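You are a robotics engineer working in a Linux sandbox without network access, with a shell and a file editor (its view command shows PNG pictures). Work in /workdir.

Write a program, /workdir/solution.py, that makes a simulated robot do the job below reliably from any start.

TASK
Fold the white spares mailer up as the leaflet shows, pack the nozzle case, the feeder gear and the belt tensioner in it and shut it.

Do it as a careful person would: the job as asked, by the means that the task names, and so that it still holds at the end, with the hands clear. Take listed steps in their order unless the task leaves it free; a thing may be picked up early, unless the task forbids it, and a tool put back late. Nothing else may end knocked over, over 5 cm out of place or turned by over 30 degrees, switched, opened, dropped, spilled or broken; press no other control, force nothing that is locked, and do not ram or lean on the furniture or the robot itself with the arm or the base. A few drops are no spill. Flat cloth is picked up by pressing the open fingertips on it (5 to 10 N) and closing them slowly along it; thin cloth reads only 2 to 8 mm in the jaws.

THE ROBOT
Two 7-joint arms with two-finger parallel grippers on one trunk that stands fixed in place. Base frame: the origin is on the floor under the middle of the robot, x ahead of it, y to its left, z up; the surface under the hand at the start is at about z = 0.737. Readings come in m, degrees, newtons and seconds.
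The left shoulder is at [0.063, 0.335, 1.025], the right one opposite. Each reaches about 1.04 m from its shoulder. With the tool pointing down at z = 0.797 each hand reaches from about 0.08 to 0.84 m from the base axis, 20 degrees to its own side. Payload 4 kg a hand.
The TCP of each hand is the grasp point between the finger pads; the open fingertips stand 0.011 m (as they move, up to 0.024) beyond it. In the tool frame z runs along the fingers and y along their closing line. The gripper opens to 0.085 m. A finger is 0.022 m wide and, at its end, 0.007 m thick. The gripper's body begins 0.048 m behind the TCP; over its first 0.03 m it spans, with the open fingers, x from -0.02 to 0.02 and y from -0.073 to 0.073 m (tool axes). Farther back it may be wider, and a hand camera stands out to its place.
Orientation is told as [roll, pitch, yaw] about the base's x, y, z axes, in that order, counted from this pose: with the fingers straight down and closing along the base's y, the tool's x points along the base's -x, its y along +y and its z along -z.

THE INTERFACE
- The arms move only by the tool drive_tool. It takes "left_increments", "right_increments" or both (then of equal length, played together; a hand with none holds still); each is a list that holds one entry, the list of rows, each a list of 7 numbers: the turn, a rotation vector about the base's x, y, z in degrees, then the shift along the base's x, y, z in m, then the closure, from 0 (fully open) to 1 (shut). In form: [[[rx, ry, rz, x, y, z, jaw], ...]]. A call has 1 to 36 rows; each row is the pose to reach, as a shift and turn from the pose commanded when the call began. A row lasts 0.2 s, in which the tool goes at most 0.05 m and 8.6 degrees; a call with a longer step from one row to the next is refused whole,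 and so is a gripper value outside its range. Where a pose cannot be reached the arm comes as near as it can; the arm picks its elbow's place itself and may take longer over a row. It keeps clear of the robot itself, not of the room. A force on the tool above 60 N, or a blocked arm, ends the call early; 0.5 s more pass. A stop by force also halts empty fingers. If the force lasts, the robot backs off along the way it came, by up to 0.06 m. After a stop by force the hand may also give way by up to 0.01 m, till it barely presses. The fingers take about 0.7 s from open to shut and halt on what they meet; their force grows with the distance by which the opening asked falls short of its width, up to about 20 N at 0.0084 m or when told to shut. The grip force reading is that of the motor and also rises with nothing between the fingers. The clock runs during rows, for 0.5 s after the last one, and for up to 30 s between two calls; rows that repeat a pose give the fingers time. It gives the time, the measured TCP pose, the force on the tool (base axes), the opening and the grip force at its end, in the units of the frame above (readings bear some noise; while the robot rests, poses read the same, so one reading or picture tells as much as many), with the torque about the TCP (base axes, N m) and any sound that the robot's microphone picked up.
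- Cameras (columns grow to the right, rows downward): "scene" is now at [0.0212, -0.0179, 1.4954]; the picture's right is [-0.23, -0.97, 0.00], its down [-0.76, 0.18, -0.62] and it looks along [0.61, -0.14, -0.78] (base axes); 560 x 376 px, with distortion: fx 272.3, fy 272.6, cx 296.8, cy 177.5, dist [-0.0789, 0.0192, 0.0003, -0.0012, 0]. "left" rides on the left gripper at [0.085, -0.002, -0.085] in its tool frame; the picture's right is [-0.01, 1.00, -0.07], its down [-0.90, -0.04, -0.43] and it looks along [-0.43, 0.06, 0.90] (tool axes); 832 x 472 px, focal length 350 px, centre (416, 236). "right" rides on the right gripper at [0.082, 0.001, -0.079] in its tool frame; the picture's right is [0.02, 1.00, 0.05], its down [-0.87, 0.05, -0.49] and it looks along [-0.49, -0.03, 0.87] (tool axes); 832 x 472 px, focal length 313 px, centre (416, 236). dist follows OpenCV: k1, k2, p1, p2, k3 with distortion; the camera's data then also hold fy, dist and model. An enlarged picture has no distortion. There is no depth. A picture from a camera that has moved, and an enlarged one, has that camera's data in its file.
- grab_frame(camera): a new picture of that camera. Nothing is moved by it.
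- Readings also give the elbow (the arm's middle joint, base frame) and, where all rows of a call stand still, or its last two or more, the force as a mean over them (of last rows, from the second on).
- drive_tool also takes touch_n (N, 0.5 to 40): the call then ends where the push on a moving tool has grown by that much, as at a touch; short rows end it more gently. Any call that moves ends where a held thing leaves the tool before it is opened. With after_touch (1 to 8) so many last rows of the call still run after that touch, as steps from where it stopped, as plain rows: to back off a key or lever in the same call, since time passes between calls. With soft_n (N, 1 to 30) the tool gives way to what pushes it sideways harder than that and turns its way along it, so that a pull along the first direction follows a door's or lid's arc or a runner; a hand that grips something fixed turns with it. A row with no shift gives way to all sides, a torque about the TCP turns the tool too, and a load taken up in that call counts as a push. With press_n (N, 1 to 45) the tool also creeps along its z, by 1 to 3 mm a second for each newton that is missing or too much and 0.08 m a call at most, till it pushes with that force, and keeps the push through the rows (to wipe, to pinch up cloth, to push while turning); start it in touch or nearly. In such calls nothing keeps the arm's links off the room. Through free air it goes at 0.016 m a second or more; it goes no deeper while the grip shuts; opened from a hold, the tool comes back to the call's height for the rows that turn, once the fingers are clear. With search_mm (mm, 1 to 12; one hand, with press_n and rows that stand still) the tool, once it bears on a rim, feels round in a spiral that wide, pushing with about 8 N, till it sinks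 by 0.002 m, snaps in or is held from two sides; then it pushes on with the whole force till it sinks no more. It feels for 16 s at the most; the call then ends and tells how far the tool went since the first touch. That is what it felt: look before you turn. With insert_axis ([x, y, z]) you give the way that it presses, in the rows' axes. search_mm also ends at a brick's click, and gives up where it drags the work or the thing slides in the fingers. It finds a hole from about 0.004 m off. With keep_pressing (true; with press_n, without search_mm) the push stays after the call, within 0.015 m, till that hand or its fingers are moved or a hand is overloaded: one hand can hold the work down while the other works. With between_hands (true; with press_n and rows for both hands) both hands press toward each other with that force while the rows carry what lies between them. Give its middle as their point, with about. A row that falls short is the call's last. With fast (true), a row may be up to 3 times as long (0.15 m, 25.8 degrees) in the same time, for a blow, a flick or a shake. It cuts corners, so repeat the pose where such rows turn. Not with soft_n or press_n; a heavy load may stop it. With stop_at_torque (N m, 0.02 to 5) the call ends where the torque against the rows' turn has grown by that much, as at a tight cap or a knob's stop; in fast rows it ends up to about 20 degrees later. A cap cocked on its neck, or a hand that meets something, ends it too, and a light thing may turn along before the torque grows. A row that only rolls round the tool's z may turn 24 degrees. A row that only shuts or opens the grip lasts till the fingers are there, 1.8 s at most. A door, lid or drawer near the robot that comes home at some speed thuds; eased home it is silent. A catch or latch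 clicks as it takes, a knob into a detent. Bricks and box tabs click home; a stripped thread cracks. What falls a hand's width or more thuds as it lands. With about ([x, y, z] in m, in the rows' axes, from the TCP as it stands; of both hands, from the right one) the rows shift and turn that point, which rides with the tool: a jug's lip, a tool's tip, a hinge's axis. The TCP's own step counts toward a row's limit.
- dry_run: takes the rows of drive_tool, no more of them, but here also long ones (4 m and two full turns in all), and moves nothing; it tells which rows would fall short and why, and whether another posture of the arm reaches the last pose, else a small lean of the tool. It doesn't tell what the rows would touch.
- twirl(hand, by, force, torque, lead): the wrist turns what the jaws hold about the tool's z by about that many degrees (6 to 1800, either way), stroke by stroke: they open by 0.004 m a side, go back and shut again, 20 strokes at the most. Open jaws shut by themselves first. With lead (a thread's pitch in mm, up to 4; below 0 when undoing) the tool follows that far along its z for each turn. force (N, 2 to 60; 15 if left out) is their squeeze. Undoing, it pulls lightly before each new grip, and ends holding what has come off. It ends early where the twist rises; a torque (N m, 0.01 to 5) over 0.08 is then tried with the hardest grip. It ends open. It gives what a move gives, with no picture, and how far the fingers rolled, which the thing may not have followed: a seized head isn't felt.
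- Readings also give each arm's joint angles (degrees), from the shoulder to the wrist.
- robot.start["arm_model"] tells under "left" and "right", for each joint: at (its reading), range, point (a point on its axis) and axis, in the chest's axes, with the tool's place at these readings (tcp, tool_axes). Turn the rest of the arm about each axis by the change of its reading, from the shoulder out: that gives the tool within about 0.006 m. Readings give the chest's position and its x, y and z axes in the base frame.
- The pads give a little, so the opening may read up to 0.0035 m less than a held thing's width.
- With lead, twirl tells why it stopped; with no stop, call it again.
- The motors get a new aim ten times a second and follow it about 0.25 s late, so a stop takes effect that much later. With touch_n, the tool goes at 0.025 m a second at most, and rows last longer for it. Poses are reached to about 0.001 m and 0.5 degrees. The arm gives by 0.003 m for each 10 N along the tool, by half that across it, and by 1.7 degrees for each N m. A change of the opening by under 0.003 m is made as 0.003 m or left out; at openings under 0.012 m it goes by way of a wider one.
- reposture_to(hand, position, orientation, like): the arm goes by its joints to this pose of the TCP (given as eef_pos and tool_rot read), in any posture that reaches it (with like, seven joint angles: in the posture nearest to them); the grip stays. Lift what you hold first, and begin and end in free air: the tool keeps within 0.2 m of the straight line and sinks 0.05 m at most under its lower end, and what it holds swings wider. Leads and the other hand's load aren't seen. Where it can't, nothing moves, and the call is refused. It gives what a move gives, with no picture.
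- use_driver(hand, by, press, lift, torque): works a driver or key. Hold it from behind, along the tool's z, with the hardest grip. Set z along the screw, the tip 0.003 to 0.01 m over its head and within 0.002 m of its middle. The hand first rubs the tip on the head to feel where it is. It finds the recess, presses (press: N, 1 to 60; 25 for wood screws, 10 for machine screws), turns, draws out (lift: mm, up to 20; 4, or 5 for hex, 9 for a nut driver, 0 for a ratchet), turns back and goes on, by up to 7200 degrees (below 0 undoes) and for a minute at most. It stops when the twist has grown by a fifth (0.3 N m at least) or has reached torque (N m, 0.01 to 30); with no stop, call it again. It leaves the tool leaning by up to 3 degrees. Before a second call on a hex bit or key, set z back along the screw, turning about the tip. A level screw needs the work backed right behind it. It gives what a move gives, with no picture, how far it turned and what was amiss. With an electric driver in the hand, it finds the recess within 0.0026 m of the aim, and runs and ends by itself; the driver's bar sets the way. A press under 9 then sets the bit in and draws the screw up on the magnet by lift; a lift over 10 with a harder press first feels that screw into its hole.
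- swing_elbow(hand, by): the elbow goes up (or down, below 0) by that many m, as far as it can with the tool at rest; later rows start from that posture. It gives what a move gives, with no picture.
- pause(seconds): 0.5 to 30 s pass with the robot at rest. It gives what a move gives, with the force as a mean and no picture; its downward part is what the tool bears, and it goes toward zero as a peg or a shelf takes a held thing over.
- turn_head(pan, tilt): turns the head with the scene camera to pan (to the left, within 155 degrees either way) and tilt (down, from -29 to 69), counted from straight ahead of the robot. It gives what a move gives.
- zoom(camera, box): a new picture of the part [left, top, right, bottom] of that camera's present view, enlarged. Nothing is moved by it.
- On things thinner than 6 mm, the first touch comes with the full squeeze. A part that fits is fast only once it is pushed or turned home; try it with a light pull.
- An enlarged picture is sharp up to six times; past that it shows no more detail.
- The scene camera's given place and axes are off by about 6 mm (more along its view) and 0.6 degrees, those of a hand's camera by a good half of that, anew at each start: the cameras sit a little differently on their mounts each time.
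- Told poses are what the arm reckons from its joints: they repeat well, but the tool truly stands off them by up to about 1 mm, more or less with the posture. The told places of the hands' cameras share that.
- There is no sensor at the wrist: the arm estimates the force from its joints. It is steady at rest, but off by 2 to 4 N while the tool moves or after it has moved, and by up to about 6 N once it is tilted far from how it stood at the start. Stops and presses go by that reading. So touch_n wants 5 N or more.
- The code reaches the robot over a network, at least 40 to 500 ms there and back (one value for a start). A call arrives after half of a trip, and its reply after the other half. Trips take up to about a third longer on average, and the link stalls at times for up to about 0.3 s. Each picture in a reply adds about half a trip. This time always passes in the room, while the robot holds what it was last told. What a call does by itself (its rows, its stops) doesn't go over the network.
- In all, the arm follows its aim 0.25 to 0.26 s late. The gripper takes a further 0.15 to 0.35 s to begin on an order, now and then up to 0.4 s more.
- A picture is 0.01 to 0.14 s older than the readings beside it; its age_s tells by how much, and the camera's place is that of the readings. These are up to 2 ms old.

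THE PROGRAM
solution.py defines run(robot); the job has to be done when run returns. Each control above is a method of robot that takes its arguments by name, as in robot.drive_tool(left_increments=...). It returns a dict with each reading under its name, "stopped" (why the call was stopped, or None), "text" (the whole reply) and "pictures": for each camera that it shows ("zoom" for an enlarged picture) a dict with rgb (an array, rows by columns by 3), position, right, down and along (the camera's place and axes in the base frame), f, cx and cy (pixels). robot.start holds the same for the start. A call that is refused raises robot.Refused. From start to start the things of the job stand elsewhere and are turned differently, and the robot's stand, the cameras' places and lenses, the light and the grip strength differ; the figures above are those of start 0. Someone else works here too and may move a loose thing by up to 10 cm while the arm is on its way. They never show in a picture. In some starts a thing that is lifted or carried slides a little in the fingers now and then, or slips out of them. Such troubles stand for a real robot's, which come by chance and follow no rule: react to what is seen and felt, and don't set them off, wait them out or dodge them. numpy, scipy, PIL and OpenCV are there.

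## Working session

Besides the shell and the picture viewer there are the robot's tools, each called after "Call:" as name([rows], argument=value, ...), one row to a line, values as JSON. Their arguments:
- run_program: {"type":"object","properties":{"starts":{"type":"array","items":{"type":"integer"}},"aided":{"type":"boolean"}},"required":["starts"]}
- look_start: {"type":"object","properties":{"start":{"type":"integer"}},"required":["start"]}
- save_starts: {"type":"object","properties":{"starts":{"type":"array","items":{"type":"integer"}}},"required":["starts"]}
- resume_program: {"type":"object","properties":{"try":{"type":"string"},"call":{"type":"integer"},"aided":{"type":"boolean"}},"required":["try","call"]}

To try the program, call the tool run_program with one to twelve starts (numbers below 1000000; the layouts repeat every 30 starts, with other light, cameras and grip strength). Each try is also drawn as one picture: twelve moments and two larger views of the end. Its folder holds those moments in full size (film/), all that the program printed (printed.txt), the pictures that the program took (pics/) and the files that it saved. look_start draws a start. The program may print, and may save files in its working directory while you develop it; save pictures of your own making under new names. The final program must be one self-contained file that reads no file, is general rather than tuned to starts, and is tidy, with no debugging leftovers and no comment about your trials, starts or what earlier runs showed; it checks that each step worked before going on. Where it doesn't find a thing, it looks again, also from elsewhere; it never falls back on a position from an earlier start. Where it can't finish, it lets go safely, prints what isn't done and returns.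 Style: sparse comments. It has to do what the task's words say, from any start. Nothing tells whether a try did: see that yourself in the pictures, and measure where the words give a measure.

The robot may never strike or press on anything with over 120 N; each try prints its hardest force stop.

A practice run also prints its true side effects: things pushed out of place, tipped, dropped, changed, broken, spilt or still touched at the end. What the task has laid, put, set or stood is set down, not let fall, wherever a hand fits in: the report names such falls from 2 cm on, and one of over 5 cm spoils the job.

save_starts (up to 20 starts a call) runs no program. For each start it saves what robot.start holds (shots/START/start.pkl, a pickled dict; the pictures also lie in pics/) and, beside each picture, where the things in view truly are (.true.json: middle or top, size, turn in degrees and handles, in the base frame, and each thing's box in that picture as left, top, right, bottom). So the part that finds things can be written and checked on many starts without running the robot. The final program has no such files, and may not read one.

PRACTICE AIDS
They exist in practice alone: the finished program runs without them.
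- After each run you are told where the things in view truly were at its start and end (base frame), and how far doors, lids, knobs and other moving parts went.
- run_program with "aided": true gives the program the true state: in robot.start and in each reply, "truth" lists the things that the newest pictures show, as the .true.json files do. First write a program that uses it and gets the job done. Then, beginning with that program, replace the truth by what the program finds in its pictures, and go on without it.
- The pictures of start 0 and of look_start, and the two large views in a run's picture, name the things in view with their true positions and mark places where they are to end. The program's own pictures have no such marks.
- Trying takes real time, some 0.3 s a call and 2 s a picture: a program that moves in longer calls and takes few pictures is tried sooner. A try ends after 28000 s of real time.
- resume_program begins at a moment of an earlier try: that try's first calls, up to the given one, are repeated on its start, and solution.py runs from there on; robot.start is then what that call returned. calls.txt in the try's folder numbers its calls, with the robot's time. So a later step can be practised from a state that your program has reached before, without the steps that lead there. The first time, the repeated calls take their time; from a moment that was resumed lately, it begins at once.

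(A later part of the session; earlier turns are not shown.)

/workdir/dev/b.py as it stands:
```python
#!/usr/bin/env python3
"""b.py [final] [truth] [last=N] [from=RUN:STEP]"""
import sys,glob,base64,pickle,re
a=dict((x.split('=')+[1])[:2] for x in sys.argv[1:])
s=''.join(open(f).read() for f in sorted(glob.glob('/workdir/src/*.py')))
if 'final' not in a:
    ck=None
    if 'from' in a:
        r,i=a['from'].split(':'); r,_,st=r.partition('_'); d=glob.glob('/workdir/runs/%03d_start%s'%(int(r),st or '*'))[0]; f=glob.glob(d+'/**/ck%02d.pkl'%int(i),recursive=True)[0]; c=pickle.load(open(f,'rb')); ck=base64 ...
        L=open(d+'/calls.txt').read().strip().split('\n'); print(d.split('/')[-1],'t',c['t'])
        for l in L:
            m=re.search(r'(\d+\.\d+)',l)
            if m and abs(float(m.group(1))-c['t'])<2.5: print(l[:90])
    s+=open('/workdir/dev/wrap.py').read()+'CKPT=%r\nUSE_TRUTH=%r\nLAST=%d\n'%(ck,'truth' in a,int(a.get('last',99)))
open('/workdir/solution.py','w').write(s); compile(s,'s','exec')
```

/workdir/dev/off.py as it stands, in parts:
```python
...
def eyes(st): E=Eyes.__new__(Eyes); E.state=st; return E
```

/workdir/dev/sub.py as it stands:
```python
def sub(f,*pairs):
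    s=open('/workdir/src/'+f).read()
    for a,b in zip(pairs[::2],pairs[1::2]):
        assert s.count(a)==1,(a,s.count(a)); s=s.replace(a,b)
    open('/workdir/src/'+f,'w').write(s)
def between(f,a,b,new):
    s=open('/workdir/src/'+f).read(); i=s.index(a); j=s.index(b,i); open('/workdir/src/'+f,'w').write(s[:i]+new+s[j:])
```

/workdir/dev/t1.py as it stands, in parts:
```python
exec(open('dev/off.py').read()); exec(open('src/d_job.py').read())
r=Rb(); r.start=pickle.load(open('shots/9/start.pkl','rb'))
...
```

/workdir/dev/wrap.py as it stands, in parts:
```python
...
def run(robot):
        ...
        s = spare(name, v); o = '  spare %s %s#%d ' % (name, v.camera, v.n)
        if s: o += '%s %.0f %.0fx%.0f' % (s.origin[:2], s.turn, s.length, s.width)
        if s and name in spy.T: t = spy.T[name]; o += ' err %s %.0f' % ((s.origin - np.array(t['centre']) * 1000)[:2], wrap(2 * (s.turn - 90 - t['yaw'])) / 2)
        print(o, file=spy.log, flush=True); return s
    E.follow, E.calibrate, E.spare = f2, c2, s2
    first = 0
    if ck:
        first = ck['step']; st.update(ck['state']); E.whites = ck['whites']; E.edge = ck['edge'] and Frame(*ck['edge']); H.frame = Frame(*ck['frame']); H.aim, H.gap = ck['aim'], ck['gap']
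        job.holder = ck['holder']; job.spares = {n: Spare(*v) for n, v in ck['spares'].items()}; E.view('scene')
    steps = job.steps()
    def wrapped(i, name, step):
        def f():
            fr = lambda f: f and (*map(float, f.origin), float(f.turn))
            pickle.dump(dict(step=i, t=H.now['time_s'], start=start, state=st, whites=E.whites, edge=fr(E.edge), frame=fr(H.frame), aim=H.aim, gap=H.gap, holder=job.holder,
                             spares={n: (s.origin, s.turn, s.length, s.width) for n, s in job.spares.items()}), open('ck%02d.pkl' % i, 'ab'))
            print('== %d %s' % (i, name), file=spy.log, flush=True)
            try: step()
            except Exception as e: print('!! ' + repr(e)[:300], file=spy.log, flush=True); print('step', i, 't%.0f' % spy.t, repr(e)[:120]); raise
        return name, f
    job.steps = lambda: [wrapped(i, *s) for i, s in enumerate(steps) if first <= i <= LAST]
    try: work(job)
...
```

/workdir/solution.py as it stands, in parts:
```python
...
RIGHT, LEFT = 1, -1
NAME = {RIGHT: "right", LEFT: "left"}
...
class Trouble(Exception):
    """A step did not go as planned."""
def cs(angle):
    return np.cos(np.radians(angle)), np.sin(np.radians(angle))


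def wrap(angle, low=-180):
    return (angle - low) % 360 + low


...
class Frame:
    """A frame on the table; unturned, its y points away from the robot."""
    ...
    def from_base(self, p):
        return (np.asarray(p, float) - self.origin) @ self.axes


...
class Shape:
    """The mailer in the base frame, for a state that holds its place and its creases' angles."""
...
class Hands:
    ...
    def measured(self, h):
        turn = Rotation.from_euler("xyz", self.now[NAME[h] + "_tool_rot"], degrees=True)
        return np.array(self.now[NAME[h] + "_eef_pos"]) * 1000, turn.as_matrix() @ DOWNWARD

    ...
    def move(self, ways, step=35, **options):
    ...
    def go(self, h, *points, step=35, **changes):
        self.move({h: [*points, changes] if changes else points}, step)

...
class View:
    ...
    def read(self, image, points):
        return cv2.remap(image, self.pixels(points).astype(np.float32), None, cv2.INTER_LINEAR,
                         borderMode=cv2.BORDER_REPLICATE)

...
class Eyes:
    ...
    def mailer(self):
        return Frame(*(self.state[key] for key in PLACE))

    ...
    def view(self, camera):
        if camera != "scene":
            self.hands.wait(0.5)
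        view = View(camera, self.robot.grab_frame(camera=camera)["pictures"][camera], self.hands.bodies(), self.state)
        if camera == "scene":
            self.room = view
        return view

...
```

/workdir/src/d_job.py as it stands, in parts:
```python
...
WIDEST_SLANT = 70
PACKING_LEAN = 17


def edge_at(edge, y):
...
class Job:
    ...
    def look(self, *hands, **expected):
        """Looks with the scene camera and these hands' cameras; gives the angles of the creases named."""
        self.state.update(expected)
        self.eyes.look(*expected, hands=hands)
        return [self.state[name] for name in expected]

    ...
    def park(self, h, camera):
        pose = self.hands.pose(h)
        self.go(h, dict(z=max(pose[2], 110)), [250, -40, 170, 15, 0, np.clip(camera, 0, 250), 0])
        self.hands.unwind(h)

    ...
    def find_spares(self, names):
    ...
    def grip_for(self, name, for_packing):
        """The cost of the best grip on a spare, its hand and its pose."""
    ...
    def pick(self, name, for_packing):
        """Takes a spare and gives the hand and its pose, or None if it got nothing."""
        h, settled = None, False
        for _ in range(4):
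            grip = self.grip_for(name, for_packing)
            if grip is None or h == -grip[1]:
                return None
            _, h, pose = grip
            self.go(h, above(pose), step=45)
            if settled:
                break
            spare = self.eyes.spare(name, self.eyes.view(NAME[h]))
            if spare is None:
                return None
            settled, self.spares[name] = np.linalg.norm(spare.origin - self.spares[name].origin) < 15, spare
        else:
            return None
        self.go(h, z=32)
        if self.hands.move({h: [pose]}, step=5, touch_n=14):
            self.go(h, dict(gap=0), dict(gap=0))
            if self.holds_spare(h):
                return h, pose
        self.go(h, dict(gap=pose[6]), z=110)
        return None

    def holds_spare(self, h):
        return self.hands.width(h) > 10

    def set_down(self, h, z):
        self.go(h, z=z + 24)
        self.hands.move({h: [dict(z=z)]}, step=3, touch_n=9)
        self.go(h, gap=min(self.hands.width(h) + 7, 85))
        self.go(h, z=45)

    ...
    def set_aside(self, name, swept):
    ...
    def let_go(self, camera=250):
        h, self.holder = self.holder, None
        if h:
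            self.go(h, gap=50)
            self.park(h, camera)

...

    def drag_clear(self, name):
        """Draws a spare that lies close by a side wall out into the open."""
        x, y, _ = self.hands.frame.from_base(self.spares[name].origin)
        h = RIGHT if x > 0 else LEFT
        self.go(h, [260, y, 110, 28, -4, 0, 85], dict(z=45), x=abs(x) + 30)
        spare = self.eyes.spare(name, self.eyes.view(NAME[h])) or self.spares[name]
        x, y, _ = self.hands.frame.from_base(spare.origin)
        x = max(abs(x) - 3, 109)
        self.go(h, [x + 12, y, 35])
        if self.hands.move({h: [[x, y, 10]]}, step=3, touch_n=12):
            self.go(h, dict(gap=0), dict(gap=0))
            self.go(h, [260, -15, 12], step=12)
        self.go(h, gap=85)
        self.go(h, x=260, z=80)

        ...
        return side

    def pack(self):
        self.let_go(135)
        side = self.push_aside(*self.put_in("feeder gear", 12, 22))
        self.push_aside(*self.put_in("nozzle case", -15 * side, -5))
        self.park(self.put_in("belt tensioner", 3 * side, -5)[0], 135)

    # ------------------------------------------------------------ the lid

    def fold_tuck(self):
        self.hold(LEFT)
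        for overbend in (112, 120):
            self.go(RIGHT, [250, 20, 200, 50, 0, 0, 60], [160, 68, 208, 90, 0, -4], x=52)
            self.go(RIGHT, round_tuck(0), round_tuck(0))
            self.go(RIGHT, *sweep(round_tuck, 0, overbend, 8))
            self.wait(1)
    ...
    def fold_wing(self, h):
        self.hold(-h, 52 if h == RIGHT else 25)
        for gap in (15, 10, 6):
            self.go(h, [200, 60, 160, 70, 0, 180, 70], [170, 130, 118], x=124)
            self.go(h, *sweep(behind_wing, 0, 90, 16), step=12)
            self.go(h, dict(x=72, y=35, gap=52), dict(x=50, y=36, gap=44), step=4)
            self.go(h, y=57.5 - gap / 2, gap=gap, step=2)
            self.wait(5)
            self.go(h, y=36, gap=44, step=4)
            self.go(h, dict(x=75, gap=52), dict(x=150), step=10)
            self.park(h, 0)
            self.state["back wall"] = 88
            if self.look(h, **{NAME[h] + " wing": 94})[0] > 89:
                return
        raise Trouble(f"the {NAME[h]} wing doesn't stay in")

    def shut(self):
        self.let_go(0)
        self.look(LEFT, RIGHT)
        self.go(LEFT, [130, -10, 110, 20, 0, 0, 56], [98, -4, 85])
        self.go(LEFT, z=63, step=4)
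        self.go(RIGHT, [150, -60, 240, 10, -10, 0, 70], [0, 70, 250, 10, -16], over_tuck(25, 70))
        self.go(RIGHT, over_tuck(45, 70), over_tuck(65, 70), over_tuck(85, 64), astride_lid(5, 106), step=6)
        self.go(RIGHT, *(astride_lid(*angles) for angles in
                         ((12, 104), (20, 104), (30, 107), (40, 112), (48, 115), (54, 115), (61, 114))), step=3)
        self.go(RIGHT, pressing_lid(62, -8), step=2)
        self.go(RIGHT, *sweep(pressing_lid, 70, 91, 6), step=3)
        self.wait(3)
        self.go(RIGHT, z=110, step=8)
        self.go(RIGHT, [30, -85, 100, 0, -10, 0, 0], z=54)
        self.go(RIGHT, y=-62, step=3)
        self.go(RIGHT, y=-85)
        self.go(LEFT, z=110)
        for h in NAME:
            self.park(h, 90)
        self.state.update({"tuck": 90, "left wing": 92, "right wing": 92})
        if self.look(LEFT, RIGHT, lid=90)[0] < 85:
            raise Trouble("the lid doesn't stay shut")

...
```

```bash
cd /workdir && python3 - <<'EOF'
exec(open('dev/sub.py').read())
f='d_job.py'
between(f,'    def drag_clear(self','    # ------------------------------------------------------------ the lid','''    def lies_at(self, name):
        """A spare's place in the mailer's frame, and its extent from side to side."""
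        spare, frame = self.spares[name], self.eyes.mailer()
        c, s = np.abs(cs(spare.turn - frame.turn))
        extent = spare.length + 3 if name == "feeder gear" else c * spare.length + s * spare.width
        return *frame.from_base(spare.origin)[:2], extent

    def sight(self, h, name):
        spare = self.eyes.spare(name, self.eyes.view(NAME[h]))
        self.spares[name] = spare or self.spares[name]
        return spare

    def is_packed(self, name):
        x, y, _ = self.lies_at(name)
        return abs(x) < 85 and abs(y) < 50

    def drag_clear(self, h, name):
        """Draws a spare that lies close by a side wall out into the open."""
        x, y, _ = self.lies_at(name)
        self.go(h, [260, y, 110, 28, -4, 0, 85], dict(z=45), x=abs(x) + 30)
        self.sight(h, name)
        x, y, _ = self.lies_at(name)
        x = max(abs(x) - 3, 109)
        self.go(h, [x + 12, y, 35])
        if self.hands.move({h: [[x, y, 10]]}, step=3, touch_n=12):
            self.go(h, dict(gap=0), dict(gap=0))
            self.go(h, [260, -15, 12], step=12)
        self.go(h, gap=85)
        self.go(h, x=260, z=80)

    def stow(self, name, x, y):
        """Sets a spare down at this place in the tray; gives its width if it stayed in the fingers."""
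        taken, width = self.pick(name, True), None
        if not taken:
            return None
        h, pose = taken
        self.go(h, dict(z=40), [250, -20, 40, 0, -PACKING_LEAN, 270])
        if not self.holds_spare(h):
            return None
        self.look()
        self.go(h, dict(z=95), [h * x, y])
        if self.holds_spare(h):
            width = self.hands.width(h)
            self.set_down(h, pose[2] + 3.5)
        self.go(h, OVER_TRAY)
        self.sight(h, name)
        return width

    def push_aside(self, h, x, y, width):
        """Pushes a spare in the tray on toward the nearer side wall, short of the wing's way."""
        outward = h * np.sign(x)
        self.go(h, OVER_TRAY, [outward * (abs(x) - width / 2 - 15), np.clip(y - 5, -15, 20), 45, 0,
                               -np.interp(y, (-10, 20), (5, PACKING_LEAN))])
        if self.hands.move({h: [dict(z=11)]}, step=4, touch_n=10):
            self.go(h, x=outward * (55 - width), step=10)
        self.go(h, x=0, z=50)

    def put_in(self, name, *place, aside=True):
        """Gets a spare into the tray, and gives the side on which it ends."""
        for _ in range(6):
            self.find_spares([name])
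            self.look()
            x, width = self.lies_at(name)[0], None
            h = RIGHT if x > 0 else LEFT
            if self.is_packed(name):
                self.go(h, [250, *OVER_TRAY[1:]], OVER_TRAY)
                self.sight(h, name)
            elif abs(x) < 215:
                self.drag_clear(h, name)
            elif self.grip_for(name, True):
                width = self.stow(name, *place)
            else:
                self.set_aside(name, Shape(self.state).marks)
            x, y, extent = self.lies_at(name)
            if aside and self.is_packed(name) and abs(x) + extent / 2 < 62:
                self.push_aside(h, x, y, width or extent)
            if self.hands.pose(h)[0] < 100:
                self.park(h, 135)
            if self.is_packed(name):
                return np.sign(x)
        raise Trouble(f"the {name} isn't in the mailer")

    def pack(self):
        self.let_go(135)
        side = self.put_in("feeder gear", 12, 22)
        self.put_in("nozzle case", -15 * side, -2)
        self.put_in("belt tensioner", 3 * side, -2, aside=False)

''')
sub(f,'PACKING_LEAN = 17\n','PACKING_LEAN = 17\nOVER_TRAY = [0, 0, 110, 0, -10, 270, 0]\n',
'''            spare = self.eyes.spare(name, self.eyes.view(NAME[h]))
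            if spare is None:
                return None
            settled, self.spares[name] = np.linalg.norm(spare.origin - self.spares[name].origin) < 15, spare
''','''            before = self.spares[name]
            if not self.sight(h, name):
                return None
            settled = np.linalg.norm(self.spares[name].origin - before.origin) < 15
''',
'''self.look(h, **{NAME[h] + " wing": 94})[0]''','''self.look(h, **{NAME[h] + " wing": 94}, tuck=50)[0]''',
'''        self.look(LEFT, RIGHT)
''','''        self.look(LEFT, RIGHT, tuck=50)
''')
s=open('dev/wrap.py').read()
s=s.replace("E.view('scene')\n","E.view('scene')\n        H.offset = {h: np.array([st[NAME[h], 6], st[NAME[h], 7], 0]) for h in NAME}\n        if E.edge: n = np.array(cs(E.edge.turn)); E.edge = Frame(*n * (E.edge.origin[:2] @ n), E.edge.origin[2], E.edge.turn)\n    if PATCH: exec(PATCH, {**globals(), **locals()})\n")
open('dev/wrap.py','w').write(s)
s=open('dev/b.py').read()
s=s.replace("open('/workdir/solution.py'","    s+='PATCH=%r\\n'%(open('/workdir/dev/patch.py').read() if 'patch' in a else '')\nopen('/workdir/solution.py'")
open('dev/b.py','w').write(s)
EOF
cat > dev/patch.py <<'EOF'
H.aim={h:H.measured(h) for h in NAME}; H.gap={h:0 for h in NAME}; job.holder=None
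job.pack=lambda: job.put_in("belt tensioner",3,-2,aside=False)
EOF
python3 dev/b.py from=42_17:9 last=9 patch; grep -E ' 5(69|72)\.' runs/042_start17/calls.txt | cut -c1-80
```

```text
042_start17 t 452.1
212 450.7 s drive_tool
213 452.1 s drive_tool
214 453.4 s drive_tool
286 569.3 s drive_tool
287 572.0 s drive_tool
288 572.1 s zoom
289 572.2 s zoom
```

Call:
resume_program(try="042_start17", call=286, aided=true)

```text
start 17: the program ran to its end; ended at 627 s after 34 calls; force stops 0; side effects: none; picture: runs/043_start17/film.png
truly, at the start (base frame, m): white spares mailer middle [0.608, -0.185, 0.75], turned 24.0 degrees; nozzle case middle [0.52, -0.448, 0.757], turned -3.0 degrees; white spares mailer inside top [0.607, -0.181, 0.752], turned 24.0 degrees; feeder gear middle [0.576, 0.192, 0.757], turned -126.0 degrees; belt tensioner middle [0.562, -0.506, 0.757], turned 21.0 degrees; white spares mailer tuck flap middle [0.507, 0.045, 0.75], turned to -0.0 degrees (shut 90.0, open 0.0); white spares mailer lid middle [0.54, -0.029, 0.75], turned to -0.0 degrees (shut 90.0, open 0.0); white spares mailer right lid wing middle [0.638, 0.014, 0.75], turned to 0.0 degrees (shut 90.0, open 0.0); white spares mailer left lid wing middle [0.442, -0.073, 0.75], turned to 0.0 degrees (shut 90.0, open 0.0); white spares mailer back wall middle [0.574, -0.106, 0.75], turned to -0.0 degrees (shut 90.0, open 0.0); white spares mailer right back ear middle [0.678, -0.062, 0.75], turned to 0.0 degrees (shut 90.0, open 0.0); white spares mailer left inner wall middle [0.422, -0.266, 0.75], turned to -0.0 degrees (shut 90.0, open 0.0); white spares mailer left front ear middle [0.539, -0.308, 0.75], turned to -0.0 degrees (shut 90.0, open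 0.0); white spares mailer left wall top middle [0.456, -0.252, 0.75], turned to -0.0 degrees (shut 90.0, open 0.0); white spares mailer left back ear middle [0.471, -0.153, 0.75], turned to 0.0 degrees (shut 90.0, open 0.0); white spares mailer left outer wall middle [0.491, -0.236, 0.75], turned to -0.0 degrees (shut 90.0, open 0.0)
truly, at the end (base frame, m): white spares mailer middle [0.544, 0.003, 0.75], turned -90.0 degrees; nozzle case middle [0.562, 0.046, 0.76], turned 174.0 degrees; white spares mailer inside top [0.548, 0.003, 0.752], turned -90.0 degrees; feeder gear middle [0.569, -0.038, 0.76], turned 126.0 degrees; belt tensioner middle [0.543, -0.001, 0.76], turned 0.0 degrees; white spares mailer right lid wing middle [0.607, -0.104, 0.868], turned to 2.5 degrees (shut 90.0, open 0.0); white spares mailer right wall top middle [0.544, -0.087, 0.819], turned to 90.5 degrees (shut 90.0, open 0.0); white spares mailer right outer wall middle [0.544, -0.09, 0.785], turned to 89.6 degrees (shut 90.0, open 0.0); white spares mailer right front ear middle [0.515, -0.087, 0.783], turned to 89.5 degrees (shut 90.0, open 0.0); white spares mailer right inner wall middle [0.544, -0.083, 0.786], turned to 89.0 degrees (shut 90.0, open 0.0); white spares mailer right back ear middle [0.577, -0.087, 0.786], turned to 89.4 degrees (shut 90.0, open 0.0); white spares mailer tuck flap middle [0.616, 0.003, 0.949], turned to 1.0 degrees (shut 90.0, open 0.0); white spares mailer lid middle [0.609, 0.003, 0.869], turned to 0.7 degrees (shut 90.0, open 0.0); white spares mailer front wall middle [0.493, 0.003, 0.785], turned to 89.8 degrees (shut 90.0, open 0.0); white spares mailer back wall middle [0.6, 0.003, 0.785], turned to 83.5 degrees (shut 90.0, open 0.0);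 white spares mailer left wall top middle [0.544, 0.093, 0.82], turned to 88.7 degrees (shut 90.0, open 0.0)
truly, parts that move: white spares mailer tuck flap turns from 90 (shut) to 0 (open) degrees: -0 at the start, -0 to 1.5 on the way, 1 at the end; white spares mailer lid turns from 90 (shut) to 0 (open) degrees: -0 at the start, -0 to 12.6 on the way, 0.7 at the end; white spares mailer right lid wing turns from 90 (shut) to 0 (open) degrees: 0 at the start, 0 to 15 on the way, 2.5 at the end; white spares mailer left lid wing turns from 90 (shut) to 0 (open) degrees: 0 at the start, 0 to 0.3 on the way, 0.1 at the end; white spares mailer back wall turns from 90 (shut) to 0 (open) degrees: -0 at the start, -0 to 145.3 on the way, 83.5 at the end; white spares mailer right back ear turns from 90 (shut) to 0 (open) degrees: 0 at the start, -20.3 to 151.3 on the way, 89.4 at the end; white spares mailer left inner wall turns from 90 (shut) to 0 (open) degrees: -0 at the start, -0 to 110.3 on the way, 90.7 at the end; white spares mailer left front ear turns from 90 (shut) to 0 (open) degrees: -0 at the start, -12.7 to 149.7 on the way, 89.5 at the end
The mailer is folded, packed and shut.
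t627 Fmax 3
```

```bash
cd /workdir && python3 dev/b.py && nproc && free -g | head -2
```

```text
2
               total        used        free      shared  buff/cache   available
Mem:               3           0           3           0           0           3
```

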